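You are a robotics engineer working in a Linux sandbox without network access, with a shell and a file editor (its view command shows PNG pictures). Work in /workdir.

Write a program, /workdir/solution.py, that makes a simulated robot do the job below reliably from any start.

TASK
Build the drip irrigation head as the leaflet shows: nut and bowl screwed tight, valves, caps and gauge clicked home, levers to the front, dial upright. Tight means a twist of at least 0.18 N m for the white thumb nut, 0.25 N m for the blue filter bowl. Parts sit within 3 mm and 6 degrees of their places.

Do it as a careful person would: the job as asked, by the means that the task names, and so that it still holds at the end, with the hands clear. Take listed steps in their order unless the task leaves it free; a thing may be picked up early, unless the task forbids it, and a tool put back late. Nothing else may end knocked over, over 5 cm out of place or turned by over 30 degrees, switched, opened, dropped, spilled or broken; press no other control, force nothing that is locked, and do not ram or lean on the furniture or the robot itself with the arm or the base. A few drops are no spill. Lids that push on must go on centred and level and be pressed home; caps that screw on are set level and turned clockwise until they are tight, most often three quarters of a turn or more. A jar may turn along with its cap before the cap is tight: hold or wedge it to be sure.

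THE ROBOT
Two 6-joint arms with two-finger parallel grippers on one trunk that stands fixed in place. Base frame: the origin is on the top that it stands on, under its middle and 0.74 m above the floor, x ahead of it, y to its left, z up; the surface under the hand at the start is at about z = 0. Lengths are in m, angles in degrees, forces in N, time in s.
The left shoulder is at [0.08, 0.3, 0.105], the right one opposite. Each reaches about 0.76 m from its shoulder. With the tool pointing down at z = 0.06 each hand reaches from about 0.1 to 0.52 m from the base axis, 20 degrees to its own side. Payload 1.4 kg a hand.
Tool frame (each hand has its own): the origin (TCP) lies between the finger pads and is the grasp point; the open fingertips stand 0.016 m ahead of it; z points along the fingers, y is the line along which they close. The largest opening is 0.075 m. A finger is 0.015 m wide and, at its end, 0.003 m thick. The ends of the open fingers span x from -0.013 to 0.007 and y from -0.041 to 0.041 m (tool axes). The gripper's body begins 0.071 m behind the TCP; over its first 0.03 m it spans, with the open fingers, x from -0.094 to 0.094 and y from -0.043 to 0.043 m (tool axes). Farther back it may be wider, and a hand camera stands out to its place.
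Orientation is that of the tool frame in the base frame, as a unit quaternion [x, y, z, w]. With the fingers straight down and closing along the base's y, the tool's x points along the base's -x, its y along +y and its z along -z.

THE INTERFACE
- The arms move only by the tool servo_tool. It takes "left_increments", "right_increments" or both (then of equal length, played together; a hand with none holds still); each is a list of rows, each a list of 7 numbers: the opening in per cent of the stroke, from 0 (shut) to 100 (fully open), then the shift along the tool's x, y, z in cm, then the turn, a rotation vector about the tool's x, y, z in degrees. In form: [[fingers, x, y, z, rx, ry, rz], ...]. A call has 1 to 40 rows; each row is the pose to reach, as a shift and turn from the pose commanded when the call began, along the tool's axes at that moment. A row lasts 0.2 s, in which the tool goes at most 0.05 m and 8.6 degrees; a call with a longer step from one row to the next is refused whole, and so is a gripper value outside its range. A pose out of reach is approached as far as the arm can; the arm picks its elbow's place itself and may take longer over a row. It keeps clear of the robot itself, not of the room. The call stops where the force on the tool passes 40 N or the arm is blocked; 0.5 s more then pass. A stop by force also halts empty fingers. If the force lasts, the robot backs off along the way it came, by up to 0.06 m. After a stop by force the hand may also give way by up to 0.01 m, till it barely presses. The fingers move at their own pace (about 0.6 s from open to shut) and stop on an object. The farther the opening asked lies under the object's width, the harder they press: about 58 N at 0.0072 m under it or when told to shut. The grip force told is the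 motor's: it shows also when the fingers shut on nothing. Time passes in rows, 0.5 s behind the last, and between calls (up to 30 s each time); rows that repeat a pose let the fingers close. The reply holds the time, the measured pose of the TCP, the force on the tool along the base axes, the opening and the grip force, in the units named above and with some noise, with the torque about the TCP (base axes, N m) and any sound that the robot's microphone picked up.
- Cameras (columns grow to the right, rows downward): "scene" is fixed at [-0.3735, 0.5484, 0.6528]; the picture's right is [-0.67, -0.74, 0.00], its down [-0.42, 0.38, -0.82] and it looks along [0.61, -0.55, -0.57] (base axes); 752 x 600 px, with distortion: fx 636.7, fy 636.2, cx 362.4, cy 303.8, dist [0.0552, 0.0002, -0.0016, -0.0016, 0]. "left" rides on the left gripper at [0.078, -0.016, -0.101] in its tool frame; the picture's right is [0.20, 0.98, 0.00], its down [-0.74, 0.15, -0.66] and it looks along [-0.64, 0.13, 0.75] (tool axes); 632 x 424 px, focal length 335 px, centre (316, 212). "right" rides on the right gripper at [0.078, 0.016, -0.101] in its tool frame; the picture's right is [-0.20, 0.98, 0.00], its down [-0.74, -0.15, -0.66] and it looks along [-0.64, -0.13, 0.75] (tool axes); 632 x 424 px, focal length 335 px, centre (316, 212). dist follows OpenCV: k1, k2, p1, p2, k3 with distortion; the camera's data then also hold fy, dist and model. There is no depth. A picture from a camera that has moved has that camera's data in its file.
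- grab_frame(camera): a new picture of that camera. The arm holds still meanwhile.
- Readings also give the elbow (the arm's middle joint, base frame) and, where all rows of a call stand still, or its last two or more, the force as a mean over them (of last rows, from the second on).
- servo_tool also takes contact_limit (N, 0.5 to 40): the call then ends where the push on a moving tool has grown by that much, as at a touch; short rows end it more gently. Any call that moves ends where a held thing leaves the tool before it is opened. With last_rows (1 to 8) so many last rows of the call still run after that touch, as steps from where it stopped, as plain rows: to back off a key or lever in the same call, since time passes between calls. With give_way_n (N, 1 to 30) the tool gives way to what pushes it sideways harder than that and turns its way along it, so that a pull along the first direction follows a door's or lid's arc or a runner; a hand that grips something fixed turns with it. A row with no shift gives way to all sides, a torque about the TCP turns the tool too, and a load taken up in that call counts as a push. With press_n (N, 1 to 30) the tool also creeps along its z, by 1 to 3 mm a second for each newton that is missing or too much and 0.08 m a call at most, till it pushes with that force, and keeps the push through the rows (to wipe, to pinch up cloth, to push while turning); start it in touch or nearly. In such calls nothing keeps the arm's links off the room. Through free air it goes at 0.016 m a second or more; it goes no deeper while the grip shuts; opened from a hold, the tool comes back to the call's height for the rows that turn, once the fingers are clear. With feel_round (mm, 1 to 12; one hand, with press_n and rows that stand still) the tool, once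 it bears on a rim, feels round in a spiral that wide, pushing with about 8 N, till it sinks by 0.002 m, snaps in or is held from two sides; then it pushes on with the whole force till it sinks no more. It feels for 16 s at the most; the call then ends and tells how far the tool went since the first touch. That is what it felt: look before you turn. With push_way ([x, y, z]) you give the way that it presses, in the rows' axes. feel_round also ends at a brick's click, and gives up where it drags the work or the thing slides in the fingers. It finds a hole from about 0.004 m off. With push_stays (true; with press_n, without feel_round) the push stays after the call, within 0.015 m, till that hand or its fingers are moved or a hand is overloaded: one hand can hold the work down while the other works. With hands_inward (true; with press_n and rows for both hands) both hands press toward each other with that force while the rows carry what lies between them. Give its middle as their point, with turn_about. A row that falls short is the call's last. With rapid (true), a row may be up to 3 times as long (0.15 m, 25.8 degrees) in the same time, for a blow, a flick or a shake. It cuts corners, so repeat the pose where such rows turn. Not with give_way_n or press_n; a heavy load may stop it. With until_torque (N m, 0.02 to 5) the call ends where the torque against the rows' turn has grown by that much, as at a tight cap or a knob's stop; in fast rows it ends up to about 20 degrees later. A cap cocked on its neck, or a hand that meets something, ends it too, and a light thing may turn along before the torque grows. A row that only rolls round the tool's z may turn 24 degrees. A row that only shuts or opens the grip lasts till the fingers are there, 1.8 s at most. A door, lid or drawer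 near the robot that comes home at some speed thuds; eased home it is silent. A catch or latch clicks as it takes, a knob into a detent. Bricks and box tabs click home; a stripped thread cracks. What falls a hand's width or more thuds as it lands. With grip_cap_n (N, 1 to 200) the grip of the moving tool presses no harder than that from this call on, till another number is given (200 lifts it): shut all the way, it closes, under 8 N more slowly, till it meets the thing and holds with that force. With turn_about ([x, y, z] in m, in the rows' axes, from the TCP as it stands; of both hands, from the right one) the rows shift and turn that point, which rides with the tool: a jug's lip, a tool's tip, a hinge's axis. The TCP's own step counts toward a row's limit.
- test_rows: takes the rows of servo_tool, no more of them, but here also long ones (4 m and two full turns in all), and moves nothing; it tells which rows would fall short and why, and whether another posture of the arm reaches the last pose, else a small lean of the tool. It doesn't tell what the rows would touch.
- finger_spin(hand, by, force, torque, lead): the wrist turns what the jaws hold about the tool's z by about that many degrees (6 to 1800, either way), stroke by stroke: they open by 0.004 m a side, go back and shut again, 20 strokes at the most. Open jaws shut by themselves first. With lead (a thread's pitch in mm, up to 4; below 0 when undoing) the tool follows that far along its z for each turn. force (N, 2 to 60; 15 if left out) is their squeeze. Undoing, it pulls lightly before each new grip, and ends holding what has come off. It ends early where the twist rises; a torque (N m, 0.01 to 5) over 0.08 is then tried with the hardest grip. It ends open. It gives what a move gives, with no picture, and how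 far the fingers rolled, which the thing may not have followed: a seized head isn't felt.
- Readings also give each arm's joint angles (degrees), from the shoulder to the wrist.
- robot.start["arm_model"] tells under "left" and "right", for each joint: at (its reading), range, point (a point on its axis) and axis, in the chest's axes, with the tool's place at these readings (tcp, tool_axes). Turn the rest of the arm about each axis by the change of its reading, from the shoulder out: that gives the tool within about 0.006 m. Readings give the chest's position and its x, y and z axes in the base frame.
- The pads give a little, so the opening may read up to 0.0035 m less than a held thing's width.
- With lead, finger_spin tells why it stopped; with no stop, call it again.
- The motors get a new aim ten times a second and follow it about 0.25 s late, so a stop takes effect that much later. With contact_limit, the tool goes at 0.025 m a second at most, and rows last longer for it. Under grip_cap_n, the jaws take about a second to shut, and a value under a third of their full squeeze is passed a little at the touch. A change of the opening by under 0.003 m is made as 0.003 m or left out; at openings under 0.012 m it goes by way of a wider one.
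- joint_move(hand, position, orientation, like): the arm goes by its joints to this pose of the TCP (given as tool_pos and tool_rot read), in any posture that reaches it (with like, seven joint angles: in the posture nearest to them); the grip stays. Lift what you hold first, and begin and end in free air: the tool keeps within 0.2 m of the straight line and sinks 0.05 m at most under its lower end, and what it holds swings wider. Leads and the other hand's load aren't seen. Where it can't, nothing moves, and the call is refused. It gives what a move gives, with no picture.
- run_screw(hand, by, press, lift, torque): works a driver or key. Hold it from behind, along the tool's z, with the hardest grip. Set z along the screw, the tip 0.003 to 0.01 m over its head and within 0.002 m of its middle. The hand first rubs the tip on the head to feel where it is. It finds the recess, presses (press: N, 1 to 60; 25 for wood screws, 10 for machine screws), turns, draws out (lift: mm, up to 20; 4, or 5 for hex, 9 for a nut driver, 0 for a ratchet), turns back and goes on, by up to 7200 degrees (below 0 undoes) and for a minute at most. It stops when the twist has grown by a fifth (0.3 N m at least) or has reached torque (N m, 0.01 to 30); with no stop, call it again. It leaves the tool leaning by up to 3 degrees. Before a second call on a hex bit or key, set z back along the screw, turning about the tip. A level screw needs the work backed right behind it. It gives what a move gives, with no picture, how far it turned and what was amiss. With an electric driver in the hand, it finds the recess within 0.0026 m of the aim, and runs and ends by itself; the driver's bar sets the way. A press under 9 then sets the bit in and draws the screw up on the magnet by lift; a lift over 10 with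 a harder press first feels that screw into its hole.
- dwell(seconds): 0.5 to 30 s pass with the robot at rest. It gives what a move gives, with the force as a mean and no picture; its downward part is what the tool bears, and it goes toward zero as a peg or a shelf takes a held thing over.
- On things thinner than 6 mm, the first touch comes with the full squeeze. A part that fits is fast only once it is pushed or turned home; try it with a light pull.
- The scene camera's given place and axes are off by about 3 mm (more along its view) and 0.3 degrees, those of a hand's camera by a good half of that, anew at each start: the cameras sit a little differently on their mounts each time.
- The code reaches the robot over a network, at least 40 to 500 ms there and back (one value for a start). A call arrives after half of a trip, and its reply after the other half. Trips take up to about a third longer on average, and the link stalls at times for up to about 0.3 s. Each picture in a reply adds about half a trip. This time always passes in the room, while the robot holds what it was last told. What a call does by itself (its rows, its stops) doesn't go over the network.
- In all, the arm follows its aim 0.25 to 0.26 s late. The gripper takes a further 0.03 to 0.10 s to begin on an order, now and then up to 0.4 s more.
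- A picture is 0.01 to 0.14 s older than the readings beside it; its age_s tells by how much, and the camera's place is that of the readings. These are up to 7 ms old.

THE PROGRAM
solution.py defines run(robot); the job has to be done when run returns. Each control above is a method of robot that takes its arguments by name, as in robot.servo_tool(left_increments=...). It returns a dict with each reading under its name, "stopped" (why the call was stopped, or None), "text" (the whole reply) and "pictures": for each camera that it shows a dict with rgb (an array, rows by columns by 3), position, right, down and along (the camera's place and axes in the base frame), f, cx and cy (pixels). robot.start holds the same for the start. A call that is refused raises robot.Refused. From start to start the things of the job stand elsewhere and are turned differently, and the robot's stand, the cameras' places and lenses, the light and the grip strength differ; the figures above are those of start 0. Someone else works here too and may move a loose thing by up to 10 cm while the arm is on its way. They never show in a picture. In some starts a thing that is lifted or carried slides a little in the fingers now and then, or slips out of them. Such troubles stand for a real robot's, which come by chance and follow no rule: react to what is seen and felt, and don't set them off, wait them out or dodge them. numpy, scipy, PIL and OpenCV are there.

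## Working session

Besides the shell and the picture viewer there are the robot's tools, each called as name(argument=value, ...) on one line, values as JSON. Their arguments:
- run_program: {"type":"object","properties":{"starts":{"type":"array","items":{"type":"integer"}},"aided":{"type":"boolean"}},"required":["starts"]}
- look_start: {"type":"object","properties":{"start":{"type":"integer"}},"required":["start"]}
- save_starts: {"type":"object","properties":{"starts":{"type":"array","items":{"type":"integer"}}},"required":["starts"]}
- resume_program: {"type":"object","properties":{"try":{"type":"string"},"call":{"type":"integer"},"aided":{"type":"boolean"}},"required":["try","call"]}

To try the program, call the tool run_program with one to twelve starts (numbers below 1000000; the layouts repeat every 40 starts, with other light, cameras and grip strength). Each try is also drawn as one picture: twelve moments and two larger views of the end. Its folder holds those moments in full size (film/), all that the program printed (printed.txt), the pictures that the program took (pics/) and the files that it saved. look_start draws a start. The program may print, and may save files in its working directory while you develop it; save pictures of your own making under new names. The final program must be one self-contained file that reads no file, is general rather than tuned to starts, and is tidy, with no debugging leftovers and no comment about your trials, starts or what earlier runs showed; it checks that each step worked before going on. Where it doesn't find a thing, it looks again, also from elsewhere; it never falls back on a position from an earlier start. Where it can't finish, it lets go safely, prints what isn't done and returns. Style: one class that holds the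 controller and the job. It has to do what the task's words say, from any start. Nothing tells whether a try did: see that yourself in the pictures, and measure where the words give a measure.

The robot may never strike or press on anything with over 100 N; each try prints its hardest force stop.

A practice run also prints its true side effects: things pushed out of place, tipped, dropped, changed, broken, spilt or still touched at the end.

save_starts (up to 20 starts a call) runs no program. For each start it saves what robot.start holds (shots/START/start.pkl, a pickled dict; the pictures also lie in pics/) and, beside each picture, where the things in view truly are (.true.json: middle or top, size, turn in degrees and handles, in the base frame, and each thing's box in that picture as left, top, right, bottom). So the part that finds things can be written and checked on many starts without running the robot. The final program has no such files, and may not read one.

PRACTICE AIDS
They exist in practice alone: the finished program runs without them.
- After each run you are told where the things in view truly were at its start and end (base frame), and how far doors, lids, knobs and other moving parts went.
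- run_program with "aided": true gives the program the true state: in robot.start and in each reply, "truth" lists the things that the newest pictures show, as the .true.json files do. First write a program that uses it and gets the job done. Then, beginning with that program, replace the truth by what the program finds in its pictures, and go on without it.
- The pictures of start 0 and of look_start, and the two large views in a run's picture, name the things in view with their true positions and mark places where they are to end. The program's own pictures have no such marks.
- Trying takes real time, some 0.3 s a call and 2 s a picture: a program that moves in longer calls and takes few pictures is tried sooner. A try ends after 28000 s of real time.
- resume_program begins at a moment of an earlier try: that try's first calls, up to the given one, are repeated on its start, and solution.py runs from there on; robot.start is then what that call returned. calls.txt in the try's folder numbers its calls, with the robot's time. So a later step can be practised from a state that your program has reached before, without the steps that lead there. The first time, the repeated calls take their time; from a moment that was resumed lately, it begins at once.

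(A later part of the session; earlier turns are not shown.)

```bash
cd /workdir; cat src/20_vision.py src/25_find.py
```

```text
# ---------------------------------------------------------------- pictures and models in them

def make_view(picture):
    """A picture freed of lens distortion, with its pinhole camera."""
    rgb = np.ascontiguousarray(picture["rgb"]).astype(np.uint8)
    f, cx, cy = picture["f"], picture["cx"], picture["cy"]
    if picture.get("dist") is not None:
        lens = np.array([[f, 0, cx], [0, picture.get("fy", f), cy], [0, 0, 1.0]])
        ideal = np.array([[f, 0, cx], [0, f, cy], [0, 0, 1.0]])
        maps = cv2.initUndistortRectifyMap(lens, np.array(picture["dist"], float), None, ideal,
                                           rgb.shape[1::-1], cv2.CV_32FC1)
        rgb = cv2.remap(rgb, *maps, cv2.INTER_CUBIC, borderMode=cv2.BORDER_REPLICATE)
    axes = np.array([picture["right"], picture["down"], picture["along"]], float).T
    axes = Rotation.from_matrix(axes).as_matrix()
    return SimpleNamespace(image=cv2.GaussianBlur(rgb.astype(np.float32), (0, 0), 0.6), f=f,
                           centre=np.array([cx, cy]), size=np.array(rgb.shape[1::-1]),
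                           pose=pose(picture["position"], axes), screens=[], steps={})


def project(view, points):
    local = (np.asarray(points) - view.pose[:3, 3]) @ view.pose[:3, :3]
    return view.f * local[..., :2] / np.maximum(local[..., 2:], 1e-3) + view.centre


def rays(view, pixels):
    flat = (np.asarray(pixels) - view.centre) / view.f
    return unit(np.concatenate([flat, np.ones_like(flat[..., :1])], -1)) @ view.pose[:3, :3].T


def on_plane(view, pixels, height):
    way = rays(view, pixels)
    eye = view.pose[:3, 3]
    return eye + way * ((height - eye[2]) / np.minimum(way[..., 2:], -1e-3))


def inside(view, pixels, margin=3):
    return ((pixels >= margin) & (pixels < view.size - 1 - margin)).all(-1)


def sample(image, pixels):
    grid = pixels.reshape(len(pixels), -1, 2).astype(np.float32)
    values = cv2.remap(image, grid[..., 0], grid[..., 1], cv2.INTER_LINEAR, borderMode=cv2.BORDER_REPLICATE)
    return values.reshape(pixels.shape[:-1] + image.shape[2:])


def cast(solids, eye, ways):
    """Distance, number of the solid (-1 for the bench) and colour that each ray meets first."""
    depth = np.where(ways[:, 2] < 0, (-0.0005 - eye[2]) / np.minimum(ways[:, 2], -1e-6), 9.0)
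    which = np.full(len(ways), -1)
    colour = np.tile(np.array(COLOURS["bench"], float), (len(ways), 1))
    to = solids["centre"] - eye
    along = ways @ to.T
    ray, solid = np.nonzero((to * to).sum(1) - along ** 2 < (solids["half"] ** 2).sum(1))
    if not len(ray):
        return depth, which, colour
    axes, half = solids["axes"][solid], solids["half"][solid]
    start = np.einsum("ni,nij->nj", -to, solids["axes"])[solid]
    way = np.einsum("ni,nij->nj", ways[ray], axes) + 1e-12
    entries = (-np.sign(way) * half - start) / way
    leave = ((np.sign(way) * half - start) / way).min(1)
    face = entries.argmax(1)
    enter = entries.max(1)
    normal = -np.sign(way) * np.eye(3)[face]
    a = (way[:, :2] ** 2).sum(1)
    nearest = -(start[:, :2] * way[:, :2]).sum(1) / a
    miss = ((start[:, :2] + nearest[:, None] * way[:, :2]) ** 2).sum(1)
    is_round = solids["round"][solid]
    chord = np.sqrt(np.maximum(half[:, 0] ** 2 - miss, 0) / a)
    wall = is_round & (nearest - chord >= enter)
    enter = np.where(wall, nearest - chord, enter)
    leave = np.where(is_round, np.minimum(leave, nearest + chord), leave)
    chord = np.sqrt(np.maximum(solids["bore"][solid] ** 2 - miss, 0) / a)
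    in_bore = np.abs(enter - nearest) < chord
    enter = np.where(in_bore, nearest + chord, enter)
    radial = unit((start + enter[:, None] * way) * [1, 1, 0])
    normal = np.where(in_bore[:, None], -radial, np.where(wall[:, None], radial, normal))
    shade = (0.76 + 0.24 * (axes[:, 2] * normal).sum(1)) * np.where(in_bore, 0.45, 1)
    hits = np.nonzero((enter < leave) & (enter > 0) & (enter < depth[ray]))[0]
    hits = hits[np.argsort(-enter[hits])]
    depth[ray[hits]], which[ray[hits]] = enter[hits], solid[hits]
    colour[ray[hits]] = solids["colour"][solid[hits]] * shade[hits, None]
    return depth, which, colour


def screen_depth(view, ways):
    """Distance to the robot's own parts along each ray."""
    depth = np.full(len(ways), np.inf)
    for planes in view.screens:
        slope = ways @ planes[:, :3].T + 1e-12
        reach = -(planes[:, :3] @ view.pose[:3, 3] + planes[:, 3]) / slope
        enter = np.where(slope < 0, reach, 0).max(1)
        hit = enter < np.where(slope > 0, reach, np.inf).min(1)
        depth[hit] = np.minimum(depth[hit], enter[hit])
    return depth


def outline_points(solid, eye, step):
    """Points and tangents, in the solid's own frame, along all that may show as an edge."""
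    half = solid["half"]
    points, tangents = [], []

    def line(middle, axis):
        count = max(1, int(round(2 * half[axis] / step)))
        points.append(middle + np.outer((2 * np.arange(count) + 1) / count - 1, np.eye(3)[axis] * half[axis]))
        tangents.append(np.tile(np.eye(3)[axis], (count, 1)))

    if not solid["round"]:
        for axis in range(3):
            for signs in ((0, 1, 1), (0, 1, -1), (0, -1, 1), (0, -1, -1)):
                middle = np.roll(signs, axis) * half
                if ((eye - middle) * middle > 0).any():
                    line(middle, axis)
        return np.vstack(points), np.vstack(tangents)
    for radius in (half[0], solid["bore"]):
        if radius > 0:
            angles = np.linspace(0, 2 * np.pi, max(6, int(2 * np.pi * radius / step)), endpoint=False)
            c, s = np.cos(angles), np.sin(angles)
            for end in (-1, 1):
                points.append(np.c_[radius * c, radius * s, np.full(len(c), end * half[2])])
                tangents.append(np.c_[-s, c, 0 * c])
    distance = np.hypot(*eye[:2])
    if distance > half[0]:
        for side in (-1, 1):
            line(half[0] * heading(np.arctan2(eye[1], eye[0]) + side * np.arccos(half[0] / distance)), 2)
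    return np.vstack(points), np.vstack(tangents)


def colour_code(log_rgb):
    """Brightness and two hue parts, weighted by how far each can be trusted."""
    return log_rgb @ np.array([[0.33, 1.3, 0.65], [0.34, -1.3, 0.65], [0.33, 0, -1.3]], np.float32)


def expected_edges(view, solids, others=None, spacing=4.0):
    """The edges of the solids that the view should show, each with its change of colour."""
    eye = view.pose[:3, 3]
    scene = solids if others is None else np.concatenate([solids, others])
    to = solids["centre"] - eye
    distance, radius = np.linalg.norm(to, axis=1), np.linalg.norm(solids["half"], axis=1)
    cone = np.arctan(np.linalg.norm(view.size) / 2 / view.f) + np.arcsin(np.minimum(radius / distance, 1))
    seen = np.nonzero(solids["traced"] & (to @ view.pose[:3, 2] > distance * np.cos(cone)))[0]
    points, tangents, owners = [np.zeros((0, 3))], [np.zeros((0, 3))], [np.zeros(0, int)]
    for number in seen:
        solid = solids[number]
        step = spacing * distance[number] / view.f * (2.5 if radius[number] > 0.1 else 1)
        p, t = outline_points(solid, -to[number] @ solid["axes"], step)
        points.append(p @ solid["axes"].T + solid["centre"])
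        tangents.append(t @ solid["axes"].T)
        owners.append(np.full(len(p), number))
    points, tangents, owners = np.vstack(points), np.vstack(tangents), np.concatenate(owners)
    pixels = project(view, points)
    keep = inside(view, pixels) & ((points - eye) @ view.pose[:3, 2] > 0.03) & (points[:, 2] > -0.02)
    points, tangents, owners, pixels = points[keep], tangents[keep], owners[keep], pixels[keep]
    run = project(view, points + tangents * 1e-4) - pixels
    normals = unit(run[:, ::-1] * [1, -1])
    ways = rays(view, np.vstack([pixels - 0.8 * normals, pixels + 0.8 * normals]))
    lift = max(0.0, -(points[:, 2].min() if len(points) else 0.0))
    scene = scene.copy()
    scene["centre"][:, 2] += lift
    depth, which, colour = (v.reshape((2, len(points)) + v.shape[1:]) for v in cast(scene, eye + lift * Z, ways))
    range_ = np.linalg.norm(points - eye, axis=1)
    tolerance = 0.003 + np.sqrt(2 * scene["half"][owners, :2].min(1) * range_ / view.f)
    own = (which == owners) & (np.abs(depth - range_) < tolerance)
    change = colour_code(np.log(colour[1] + 12) - np.log(colour[0] + 12))
    change[((which >= 0) & scene["shiny"][which]).any(0) & (colour.min(2) > 70).all(0), 0] = 0
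    hidden = screen_depth(view, ways).reshape(2, -1) < depth
    keep = own.any(0) & (depth > range_ - tolerance).all(0) & ~hidden.any(0)
    keep &= np.linalg.norm(change, axis=1) > 0.1
    keep &= np.linalg.norm(run, axis=1) > 0.2 * 1e-4 * view.f / range_
    return SimpleNamespace(points=points[keep], normals=normals[keep], change=change[keep], owners=owners[keep])


def agreement(step, change):
    """How well the seen steps of colour bear out the expected ones: near 1 for a clear match."""
    size = np.linalg.norm(change, axis=-1)
    along = (step * change).sum(-1) / size
    across = np.sqrt(np.maximum((step * step).sum(-1) - along ** 2, 0))
    return (along - 0.5 * across) / (0.45 * size + 0.03)


def trace_edges(view, edges, pixels, reach):
    """Offset along each normal to the best matching edge in the picture, and its strength."""
    offsets = np.arange(-reach - 2, reach + 2.01, 0.5)
    line = pixels[:, None] + offsets[:, None] * edges.normals[:, None]
    side = (edges.normals[:, ::-1] * [1, -1])[:, None]
    profile = sum(sample(view.image, line + k * side) for k in (-1.2, 0, 1.2)) / 3
    before, after, offsets = profile[:, :-4], profile[:, 4:], offsets[2:-2]
    score = agreement(colour_code(np.log(after + 12) - np.log(before + 12)), edges.change[:, None])
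    peak = (score[:, 1:-1] >= score[:, :-2]) & (score[:, 1:-1] > score[:, 2:])
    merit = np.tanh(np.maximum(score[:, 1:-1], 0)) * np.exp(-0.5 * (offsets[1:-1] / reach) ** 2) * peak
    best = merit.argmax(1) + 1
    rows = np.arange(len(best))
    strength = np.where(peak[rows, best - 1], np.clip(score[rows, best], 0, 1), 0)
    slope = ((after - before) * (after - before)[rows, best][:, None]).sum(-1)
    for _ in range(3):
        best = np.clip(best + (slope[rows, best + 1] > slope[rows, best]) * 1
                       - (slope[rows, best - 1] > slope[rows, best]) * 1, 1, len(offsets) - 2)
    left, middle, right = (slope[rows, best + k] for k in (-1, 0, 1))
    fraction = np.clip(0.5 * (left - right) / np.minimum(left - 2 * middle + right, -1e-6), -1, 1)
    return offsets[best] + 0.5 * fraction, strength


def edge_slopes(view, points, normals, pivot):
    """Pixels that each edge moves along its normal for a twist about the pivot."""
    local = (points - view.pose[:3, 3]) @ view.pose[:3, :3]
    by_local = view.f / local[:, 2:] * np.c_[normals, -(normals * local[:, :2]).sum(1) / local[:, 2]]
    by_point = by_local @ view.pose[:3, :3].T
    return np.c_[by_point, np.cross(points - pivot, by_point)]


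def edge_scores(view, edges, place, coarse):
    """How well some of the edges match the picture at each of the places that place(points) gives."""
    if coarse not in view.steps:
        code = colour_code(np.log(cv2.GaussianBlur(view.image, (0, 0), 0.7 * coarse) + 12))
        gain = (1.1 + 1.1 * coarse) / 8
        view.steps[coarse] = [gain * cv2.Sobel(code, cv2.CV_32F, *d) for d in ((1, 0), (0, 1))]
    chosen = slice(None, None, 1 + len(edges.points) // 260)
    grid = place(edges.points[chosen])
    normals = edges.normals[chosen].astype(np.float32)
    step = sum(sample(image, grid) * normals[:, None, k, None] for k, image in enumerate(view.steps[coarse]))
    return np.clip(agreement(step, edges.change[chosen, None].astype(np.float32)), -0.2, 1).mean(0)


def lattice(*spans):
    return np.stack(np.meshgrid(*spans, indexing="ij"), -1).reshape(-1, len(spans))


def best_shift(view, edges, reach):
    """The shift in the picture, by reach pixels at most, with which the edges match best."""
    stride = 1 if reach <= 8 else 2 if reach <= 40 else 3
    span = np.arange(-(reach // stride), reach // stride + 1) * stride
    shifts = lattice(span, span)
    scores = edge_scores(view, edges, lambda points: project(view, points)[:, None] + shifts, stride)
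    return shifts[(scores - 0.06 * (shifts ** 2).sum(1) / reach ** 2).argmax()]


def fit_model(view, shape, guess, covariance, others=None, search=0, reaches=(6, 4, 2.5, 2)):
    """The pose near the guess at which the shape's edges match the picture.

    The covariance tells how far the guess may be off, as a twist about its origin. With search,
    the best shift within so many pixels is taken first.
    """
    stiffness = np.linalg.inv(covariance)
    found = SimpleNamespace(pose=guess, score=0.0, count=0, information=np.zeros((6, 6)), surprise=0.0)
    for round_, reach in enumerate(((None,) if search else ()) + tuple(reaches)):
        edges = expected_edges(view, placed(shape, found.pose), others, 4.0 if reach else 3.0)
        if len(edges.points) < 8:
            found.score, found.count = 0.0, len(edges.points)
            return found
        pixels = project(view, edges.points)
        if reach is None:
            offset = edges.normals @ best_shift(view, edges, int(search))
            strength, scale = np.ones(len(offset)), 1e3
        else:
            offset, strength = trace_edges(view, edges, pixels, reach)
            scale = 0.35 + 0.2 * reach
        targets = pixels + offset[:, None] * edges.normals
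        local = apply(inverse(found.pose), edges.points)
        noise = (0.6 if reach and reach < 3 else 1.2 if reach else 4.0) * max(1.0, np.sqrt(len(local) / 150))
        for iteration in range(5):
            points = apply(found.pose, local)
            miss = ((targets - project(view, points)) * edges.normals).sum(1)
            width = scale * (3.0, 2.0, 1.4, 1.0, 1.0)[iteration]
            weight = strength * (strength > 0.15) / (1 + (miss / width) ** 2) ** 2 / noise ** 2
            slopes = edge_slopes(view, points, edges.normals, found.pose[:3, 3])
            found.information = slopes.T @ (slopes * weight[:, None])
            drift = twist_between(guess, found.pose)
            found.pose = nudged(found.pose, np.linalg.solve(found.information + stiffness,
                                                            slopes.T @ (weight * miss) - stiffness @ drift))
        merit = np.minimum(np.linalg.norm(edges.change, axis=1), 0.6)
        match = np.minimum(strength / 0.6, 1) * np.exp(-0.5 * (miss / 0.9) ** 2)
        found.score, found.count = float(match @ merit / merit.sum()), len(local)
        found.edges, found.match, found.miss = edges, match, miss
    found.drift = drift = twist_between(guess, found.pose)
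    found.surprise = float(np.sqrt(drift @ stiffness @ drift))
    found.covariance = np.linalg.inv(found.information + stiffness)
    return found



# ---------------------------------------------------------------- finding things

def search_bench(view, shape, seeds, span, others, covariance):
    """The best fit of a shape that stands on the bench within span of one of the seed poses."""
    trials = []
    for seed in seeds:
        edges = expected_edges(view, placed(shape, seed))
        if len(edges.points) < 60:
            continue
        step = 2.5 * length(seed[:3, 3] - view.pose[:3, 3]) / view.f
        shifts = lattice(np.arange(-span[0], span[0], step), np.arange(-span[1], span[1], step), [0])
        scores = edge_scores(view, edges, lambda points: project(view, points[:, None] + shifts), 2)
        trials.append((scores.max() * min(1, len(edges.points) / 200), shifted(seed, shifts[scores.argmax()])))
    trials.sort(key=lambda trial: -trial[0])
    fits = [fit_model(view, shape, guess, covariance, others) for _, guess in trials[:3]]
    return max(fits, key=lambda fit: fit.score * min(1, fit.count / 200), default=None)


def pixel_grid(view, stride):
    return lattice(np.arange(0.0, view.size[1], stride), np.arange(0.0, view.size[0], stride))[:, ::-1]


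def hidden_by(view, solids, stride=6):
    """A mask of the picture: where the solids or the robot's own hand show."""
    pixels = pixel_grid(view, stride)
    ways = rays(view, pixels)
    covered = (cast(solids, view.pose[:3, 3], ways)[1] >= 0) | np.isfinite(screen_depth(view, ways))
    small = covered.reshape(-(-view.size[::-1] // stride)).astype(np.float32)
    scale = np.array([[stride, 0, 0], [0, stride, 0]], float)
    return cv2.warpAffine(small, scale, tuple(view.size), borderMode=cv2.BORDER_REPLICATE) > 0.2


def in_sight(view, points, solids):
    """Which of the points show in the picture, hidden neither by the solids nor by the hand."""
    ways, distance = unit(points - view.pose[:3, 3]), length(points - view.pose[:3, 3])
    nearest = np.minimum(cast(solids, view.pose[:3, 3], ways)[0], screen_depth(view, ways))
    return inside(view, project(view, points), 8) & (ways @ view.pose[:3, 2] > 0) & (nearest > distance - 0.005)


def match_leaflet(views, places):
    """How like the leaflet's print the pictures are, for each place (x, y, yaw) of its lower edge."""
    ink = np.array([[" .+#".index(mark) for mark in line] for line in LEAFLET_PRINT], float).ravel()
    cells = lattice([0], 0.2925 - 0.015 * np.arange(20), 0.2025 - 0.015 * np.arange(28))[:, [0, 2, 1]]
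    points = apply(pose(places * [1, 1, 0], about(2, places[:, 2])) @ LEAFLET_LEAN, cells)
    total = np.zeros(len(places))
    for view, dark, free in views:
        pixels = project(view, points)
        weight = sample(free, pixels) * inside(view, pixels)
        count = weight.sum(1, keepdims=True) + 1e-6
        a, b = (v - (v * weight).sum(1, keepdims=True) / count for v in (sample(dark, pixels), ink))
        likeness = (weight * a * b).sum(1) / np.sqrt(((weight * a * a).sum(1) + 1) * ((weight * b * b).sum(1) + 1))
        total += likeness * np.abs(likeness) * count[:, 0] / len(ink)
    return total


def find_leaflet(views, masks, bench):
    """The pose of the middle of the leaflet's lower edge, and how sure that is."""
    prepared = []
    for view, mask in zip(views, masks):
        blur = 0.006 * view.f / length(apply(bench, [0.3, 0, 0.1]) - view.pose[:3, 3])
        dark = -np.log(cv2.GaussianBlur(view.image.mean(2), (0, 0), blur) + 12)
        prepared.append((view, dark, (~mask).astype(np.float32)))
    places = lattice(np.arange(0.14, 0.42, 0.02), np.arange(-0.45, 0.45, 0.02), np.arange(-24, 25, 8) * DEG)
    places += bench[:3, 3] * [1, 1, 0]
    scores = match_leaflet(prepared, places)
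    for size in (1, 0.4):
        steps = lattice(*[np.linspace(-size, size, 5)] * 3) * [0.014, 0.014, 5 * DEG]
        places = (places[np.argsort(-scores)[:6], None] + steps).reshape(-1, 3)
        scores = match_leaflet(prepared, places)
    x, y, yaw = places[scores.argmax()]
    return pose([x, y, 0], about(2, yaw)), scores.max()
```

```bash
cd /workdir; cat src/30_arm.py; cat dev/e11.py dev/build.py dev/logger.py dev/lib.py dev/ov.py dev/crop.py
```

```text
# ---------------------------------------------------------------- the arms

JOINT_AXES = (2, 1, 1, 1, 0, 2)
LINKS = np.array([[20, 0, 0], [0, 0, 264], [-60, 0, 245], [0, 0, 74], [0, 0, 0], [44, 0, 166.3]]) * MM
LOWEST = np.array([-120, -80, 14, -87, -85, -117]) * DEG
HIGHEST = np.array([120, 110, 172, 87, 85, 117]) * DEG
STIFFNESS = np.array([80, 80, 80, 10, 10, 10.0])
FRICTION = np.array([0.35, 0.9, 0.85, 0.65, 0.6, 0.55]) * DEG
RUN_UP = np.array([0.6, 1.0, 1.0, 1.0, 0.8, 0.8]) * DEG
BACKLASH = 0.15 * DEG
PARKED = np.array([-20, 100, 70, 0, 0]) * DEG
STROKE = 0.075
PADS = np.array([0, 0, 8]) * MM
FINGERTIP_BALLS = 18

# How far the truth may lie from the readings: the joints' zeros, sag, play and scale, then the places of
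# the arm's foot and of its camera. What they leave unexplained changes from posture to posture.
ERROR_SPREAD = np.r_[np.array([1.2, 1.5, 1.5, 2.5, 2.5, 3]) * DEG, np.array([0.01, 0.1, 0.1, 0.4, 0.4, 0.4]) * DEG,
                     np.full(6, 0.15 * DEG), np.full(6, 0.002), np.array([8, 8, 4]) * MM, np.array([0.7, 0.7, 1]) * DEG,
                     np.full(3, 1.7 * MM), np.full(3, 0.2 * DEG)]
UNEXPLAINED = spread([0.5 * MM] * 3, [0.12 * DEG] * 3)


def forward(base, q):
    """Tool poses for the joint angles, with a point on each joint's axis and its direction."""
    point, axes, points, ways = np.broadcast_to(base, q.shape[:-1] + (3,)), np.eye(3), [], []
    for joint, axis in enumerate(JOINT_AXES):
        axes = axes @ about(axis, q[..., joint])
        points.append(point)
        ways.append(axes[..., axis])
        point = point + axes @ LINKS[joint]
    return pose(point, axes), np.stack(points, -2), np.stack(ways, -2)


def backward(base, tool):
    """Joint angles for tool poses, elbow up. A pose out of reach gives a stretched arm."""
    axes = tool[..., :3, :3]
    wrist = tool[..., :3, 3] - axes @ LINKS[5] - base
    yaw = np.arctan2(wrist[..., 1], wrist[..., 0])
    local = about(2, -yaw) @ axes
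    pitch = np.arctan2(local[..., 0, 2], local[..., 2, 2]) % (2 * np.pi)
    out = length(wrist[..., :2]) - LINKS[0, 0] - LINKS[3, 2] * np.sin(pitch)
    up = wrist[..., 2] - LINKS[3, 2] * np.cos(pitch)
    upper, fore = length(LINKS[1:3])
    bend = np.arccos(np.clip((out ** 2 + up ** 2 - upper ** 2 - fore ** 2) / (2 * upper * fore), -1, 1))
    shoulder = np.arctan2(out, up) - np.arctan2(fore * np.sin(bend), upper + fore * np.cos(bend))
    elbow = bend - np.arctan2(LINKS[2, 0], LINKS[2, 2])
    return np.stack([yaw, shoulder, elbow, pitch - shoulder - elbow, -np.arcsin(np.clip(local[..., 1, 2], -1, 1)),
                     np.arctan2(local[..., 1, 0], local[..., 1, 1])], -1)


def jacobian(base, q, pivot=None):
    """Twist about the pivot, or about the tool, that a turn of each joint makes."""
    tool, points, ways = forward(base, q)
    pivot = tool[..., :3, 3] if pivot is None else pivot
    return np.swapaxes(np.concatenate([np.cross(ways, pivot[..., None, :] - points), ways], -1), -1, -2)


def raised(q, angle):
    """The posture with the shoulder turned up by that angle."""
    return np.clip(q - angle * np.eye(6)[1], LOWEST, HIGHEST)


def room_in_joints(q):
    """Angle that is left to the nearest end of a joint's range."""
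    return np.minimum(q - LOWEST, HIGHEST - q).min(-1) - np.maximum(35 * DEG - q[..., 2], 0)


def error_causes(q, play):
    """What each joint's error grows with: nothing, its load, its last way of turning and its angle."""
    tool, points, ways = forward(np.zeros(3), q)
    centres = np.stack([points[..., 1, :], points[..., 1:3, :].mean(-2), points[..., 2:4, :].mean(-2),
                        points[..., 3, :], points[..., 4, :], points[..., 5, :] + 0.07 * tool[..., :3, 2]], -2)
    masses = np.array([0, 1.5, 1.0, 0.45, 0.4, 0.7])[:, None]
    beyond = np.cumsum((masses * centres)[..., ::-1, :], -2)[..., ::-1, :] - np.cumsum(masses[::-1], 0)[::-1] * points
    load = (np.cross(beyond, -9.81 * Z) * ways).sum(-1)
    return np.stack([np.ones_like(q), load, play + 0 * q, q - np.array([0, 30, 90, 50, 0, 0]) * DEG], -2)


def true_angles(errors, q, play):
    return q + (errors[:24].reshape(4, 6) * error_causes(q, play)).sum(-2)


def camera_model(arm, q, play, pivot):
    """Camera poses by the arm's error model, and the twist about the pivot that each error adds."""
    angles = true_angles(arm.errors, q, play)
    tool = motion(arm.base, arm.errors[24:30]) @ forward(arm.base, angles)[0]
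    camera = tool @ nudged(arm.mount, arm.errors[30:])
    by_joint = jacobian(arm.base, angles, pivot)[..., None, :] * error_causes(q, play)[..., None, :, :]
    slopes = [by_joint.reshape(q.shape[:-1] + (6, 24))]
    for origin, axes in ((arm.base, np.eye(3) + 0 * tool[..., :3, :3]), (camera[..., :3, 3], tool[..., :3, :3])):
        swing = np.cross(axes, (pivot - origin)[..., None], axis=-2)
        slopes += [np.concatenate([axes, 0 * axes], -2), np.concatenate([swing, axes], -2)]
    return camera, np.concatenate(slopes, -1)


def calibrate(arm):
    """Fits the arm's error model to all that its camera has seen of the fixtures."""
    q, play, pivot, guess, information, pull = (np.array(column) for column in zip(*arm.sightings))
    blur = np.linalg.inv(np.eye(6) + information @ UNEXPLAINED)
    weight, prior = blur @ information, np.diag(ERROR_SPREAD ** -2.0)
    for _ in range(3):
        camera, slopes = camera_model(arm, q, play, pivot)
        drift = twist_between(pose(pivot), camera @ inverse(guess) @ pose(pivot))
        left = pull - np.einsum("nij,nj->ni", information, drift)
        force = np.einsum("nij,nj->ni", blur, left)
        strain = np.einsum("ni,nij,nj->n", force, np.linalg.pinv(weight, 1e-9), force)
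        trust = 1 / (1 + strain / 30) if len(q) > 3 else np.ones(len(q))
        trust[-1] = max(trust[-1], 0.3)
        arm.doubt = np.linalg.inv(prior + np.einsum("n,nia,nij,njb->ab", trust, slopes, weight, slopes, optimize=True))
        step = arm.doubt @ (np.einsum("n,nia,ni->a", trust, slopes, force) - prior @ arm.errors)
        arm.errors = arm.errors + step
    rest = np.linalg.solve(information[-1] + np.linalg.inv(UNEXPLAINED), left[-1] - information[-1] @ slopes[-1] @ step)
    arm.local = SimpleNamespace(q=q[-1], pivot=pivot[-1], twist=rest)


def hand_balls(gap, side):
    """Balls (x, y, z and radius, in the tool frame) that cover the fingers, the gripper and its camera."""
    finger = [(x, y, z, r) for z, y, r, xs in ((12.5, 1.5, 1.5, (-5, 0, 5.5)), (5, 2, 2.5, (-10, -3, 4.5)),
                                              (-4, 3, 3.5, (-17, -7, 3.5)), (-18, 4.5, 5, (-26, -12, 2)),
                                              (-34, 7.5, 8, (-36, -18, -1)), (-52, 11, 11.5, (-48, -26, -4)))
              for x in xs]
    balls = [(x, sign * (y + gap / 2 / MM), z, r) for x, y, z, r in finger for sign in (-1, 1)]
    balls += [(x, y, -82, 16) for x in (-79, -47, -14) for y in (-28, 0, 28)]
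    balls += [(-44, 0, z, 36) for z in (-110, -140)]
    balls += [(80, -16 * side, -104, 21), (48, -11 * side, -108, 12), (20, -6 * side, -108, 12)]
    return np.array(balls) * MM


def link_balls(points):
    """Centres and radii of balls that cover the arm from its upper link to its wrist."""
    shares = ((1, 0.7, 42), (2, 0, 52), (2, 0.33, 45), (2, 0.66, 40), (3, 0, 46), (4, 0, 58))
    centres = [points[..., k, :] + share * (points[..., k + 1, :] - points[..., k, :]) for k, share, _ in shares]
    return np.stack(centres, -2), np.array([radius for _, _, radius in shares]) * MM


def hull_planes(points):
    planes = ConvexHull(np.array(points) * MM).equations
    return planes[np.unique(planes.round(4), axis=0, return_index=True)[1]]


def hand_screens(tool, gap):
    """The fingers and their carriage as convex sets of planes: what they hide from the hand's camera."""
    levels = ((17.5, (-8, 9), 4.5), (-12, (-31, 9), 9), (-55, (-62, 9), 26), (-72, (-62, 9), 28))
    screens = [hull_planes([(x, y, z) for x in (-95, 8) for y in (-75, 75) for z in (-61, -92)])]
    for sign in (-1, 1):
        for section in (levels[:2], levels[1:]):
            screens.append(hull_planes([(x, sign * (gap / 2 / MM + y), z)
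                                        for z, xs, thick in section for x in xs for y in (-1.5, thick)]))
    return [planes @ inverse(tool) for planes in screens]


def grasps_of(kind, azimuths, tilts):
    """Tool poses in the part's frame, closing across its axis: turned about it, and tilted from its top."""
    azimuth, tilt = lattice(azimuths, tilts).T
    beyond = 0.0015 + 0.006 * np.abs(np.cos(tilt)) + 0.007 * np.abs(np.sin(tilt))
    height = np.where(np.cos(tilt) >= 0, np.maximum(kind.grip, kind.free[0] + beyond),
                      np.minimum(kind.grip, kind.free[1] - beyond))
    return pose(np.outer(height, Z), about(2, azimuth) @ about(1, np.pi - tilt)) @ pose(-PADS)
def go(robot):
    A=Assembler(robot); A.find_bench()
    for arm in A.arms: A.find_errors(arm); print(arm.name,'errors',arm.errors[:6]/DEG,arm.errors[24:27]/MM)
    n=[0]
    def found():
        n[0]+=1; return n[0]>14
    A.search(found)
"""python3 dev/build.py [extra.py ...] -> dev build with logger;  python3 dev/build.py final -> clean build"""
import sys,glob
parts=[open(f).read() for f in sorted(glob.glob('/workdir/src/[0-8]*.py'))]
if sys.argv[1:]==['final']:
    s=''.join(parts)+open('/workdir/src/90_run.py').read()
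    s=''.join(l for l in s.splitlines(True) if not l.rstrip().endswith('# dev'))
else:
    s=''.join(parts)+'\n\n'+open('/workdir/dev/logger.py').read()+'\n'+''.join(open(f).read() for f in sys.argv[1:])+'''
_dbg=[]
def print(*a,**k):
    if not _dbg: _dbg.append(open('dbg.txt','w'))
    _dbg[0].write(' '.join(str(x) for x in a)+'\\n'); _dbg[0].flush()
def run(robot):
    np.set_printoptions(precision=2,suppress=True,linewidth=200)
    robot=Logged(robot)
    try: go(robot)
    finally: robot.save()
'''
compile(s,'solution.py','exec')
open('/workdir/solution.py','w').write(s)
class Logged:
    """dev only: records every call and reply"""
    def __init__(self, robot):
        self._r = robot; self.Refused = robot.Refused; self.start = robot.start
        self.log = [('start', {}, self._strip(robot.start))]
    def _strip(self, r):
        d = {k: v for k, v in r.items() if k != 'pictures'}
        d['pictures'] = {c: {k: v for k, v in p.items() if k != 'rgb'} for c, p in r.get('pictures', {}).items()}
        return d
    def __getattr__(self, name):
        f = getattr(self._r, name)
        def call(**kw):
            try:
                r = f(**kw)
            except self.Refused as e:
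                self.log.append((name, kw, {'refused': str(e)})); raise
            self.log.append((name, kw, self._strip(r)))
            return r
        return call
    def note(self, what, /, **kw):
        self.log.append(('note:' + what, kw, {}))
    def save(self):
        import pickle
        pickle.dump(self.log, open('log.pkl', 'wb'))
import sys,glob,os
sys.path.insert(0,'/workdir/dev')
from util import *
for _f in sorted(glob.glob('/workdir/src/[0-8]*.py')):
    exec(compile(open(_f).read(),_f,'exec'))
def draw(view,edges,match=None,scale=2,img=None,col=None):
    im=img if img is not None else cv2.resize(np.clip(view.image*1.15,0,255).astype(np.uint8)[:,:,::-1],None,fx=scale,fy=scale,interpolation=cv2.INTER_CUBIC)
    px=(project(view,edges.points)+0.5)*scale-0.5
    for k,p in enumerate(px):
        c=col or ((0,255,0) if match is None or match[k]>0.4 else (0,0,255))
        cv2.circle(im,(int(round(p[0]*16)),int(round(p[1]*16))),12,c,-1,cv2.LINE_AA,4)
    return im
def runlog(run):
    """yields (kind, kw, reply, png files) """
    L=pickle.load(open(run+'/log.pkl','rb'))
    return L
def runpics(run):
    """list of (png, camera, last readings, index in log)"""
    L=runlog(run); files=sorted(glob.glob(run+'/pics/*.png'))
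    files=[f for f in files if not os.path.basename(f).startswith('000_')]
    out=[];k=0;last=None
    for i,(n,kw,r) in enumerate(L):
        if 't' in r: last=r
        if n=='grab_frame':
            if k<len(files): out.append((files[k],kw['camera'],last,i))
            k+=1
    return out,L
"""ov.py out cols scale RUN:pic[,pic..] ... : pictures with the model edges drawn (o) or plain"""
from lib import *
KN={k.name:k for k in KINDS}
def looks(run):
    run=sorted(glob.glob(f'/workdir/runs/{run}*'),key=len)[0]; pics,L=runpics(run); out={}
    for f,c,r,i in pics:
        n=[x for x in L[i+1:i+3] if x[0]=='note:look']
        if n: out[int(os.path.basename(f).split('_')[0])]=(f,n[0][1],L[i][2],L[i+1:i+5])
    return out
def view_of(f,n):
    v=make_view(loadpic(f)); v.pose=n['camera']; v.screens=hand_screens(n['tool'],n['gap']); return v
if __name__=='__main__':
    out,cols,scale=sys.argv[1],int(sys.argv[2]),float(sys.argv[3]); ims=[]
    for a in sys.argv[4:]:
        run,ps=a.split(':'); Ls=looks(run)
        for p in ps.split(','):
            f,n,_,after=Ls[int(p.rstrip('o'))]; v=view_of(f,n)
            im=cv2.resize(np.clip(v.image*1.15,0,255).astype(np.uint8)[:,:,::-1],None,fx=scale,fy=scale,interpolation=cv2.INTER_CUBIC)
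            if p.endswith('o'):
                S=joined(placed(FIXTURES,n['bench']),*[placed(KN[k].shape,P) for k,P,_ in n['parts'] if P is not None])
                if n.get('load'):
                    P=[x[1]['pose'] for x in after if x[0]=='note:load']; S=joined(S,placed(KN[n['load'][0]].shape,P[0] if P else n['tool']@n['load'][1]))
                im=draw(v,expected_edges(v,S),None,scale,im)
            cv2.putText(im,run+':'+p,(4,14),0,0.5,(0,255,255),1); ims.append(im)
    while len(ims)%cols: ims.append(0*ims[0])
    cv2.imwrite(out,np.vstack([np.hstack(ims[k:k+cols]) for k in range(0,len(ims),cols)]))
"""crop.py out cols size RUN:pic[o]:x:y:half ... (pixel coords of the original picture)"""
from ov import *
out,cols,size=sys.argv[1],int(sys.argv[2]),int(sys.argv[3]); ims=[]
for a in sys.argv[4:]:
    run,p,x,y,h=a.split(':'); x,y,h=int(x),int(y),int(h); f,n,_,after=looks(run)[int(p.rstrip('og'))]; v=view_of(f,n); scale=size/(2*h)
    raw=cv2.imread(f).astype(np.float32)/255; raw=(255*raw**(0.55 if 'g' in p else 0.85)).astype(np.uint8)
    im=cv2.resize(raw,None,fx=scale,fy=scale,interpolation=cv2.INTER_CUBIC)
    if 'o' in p:
        S=joined(placed(FIXTURES,n['bench']),*[placed(KN[k].shape,P) for k,P,_ in n['parts'] if P is not None])
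        if n.get('load'):
            P=[x[1]['pose'] for x in after if x[0]=='note:load']; S=joined(S,placed(KN[n['load'][0]].shape,P[0] if P else n['tool']@n['load'][1]))
        im=draw(v,expected_edges(v,S,spacing=3),None,scale,im)
    im=cv2.copyMakeBorder(im,size,size,size,size,0); x0,y0=int((x-h)*scale)+size,int((y-h)*scale)+size
    im=im[y0:y0+size,x0:x0+size].copy(); cv2.putText(im,run+':'+p,(4,14),0,0.5,(0,255,255),1); ims.append(im)
while len(ims)%cols: ims.append(0*ims[0])
cv2.imwrite(out,np.vstack([np.hstack(ims[k:k+cols]) for k in range(0,len(ims),cols)]))
```

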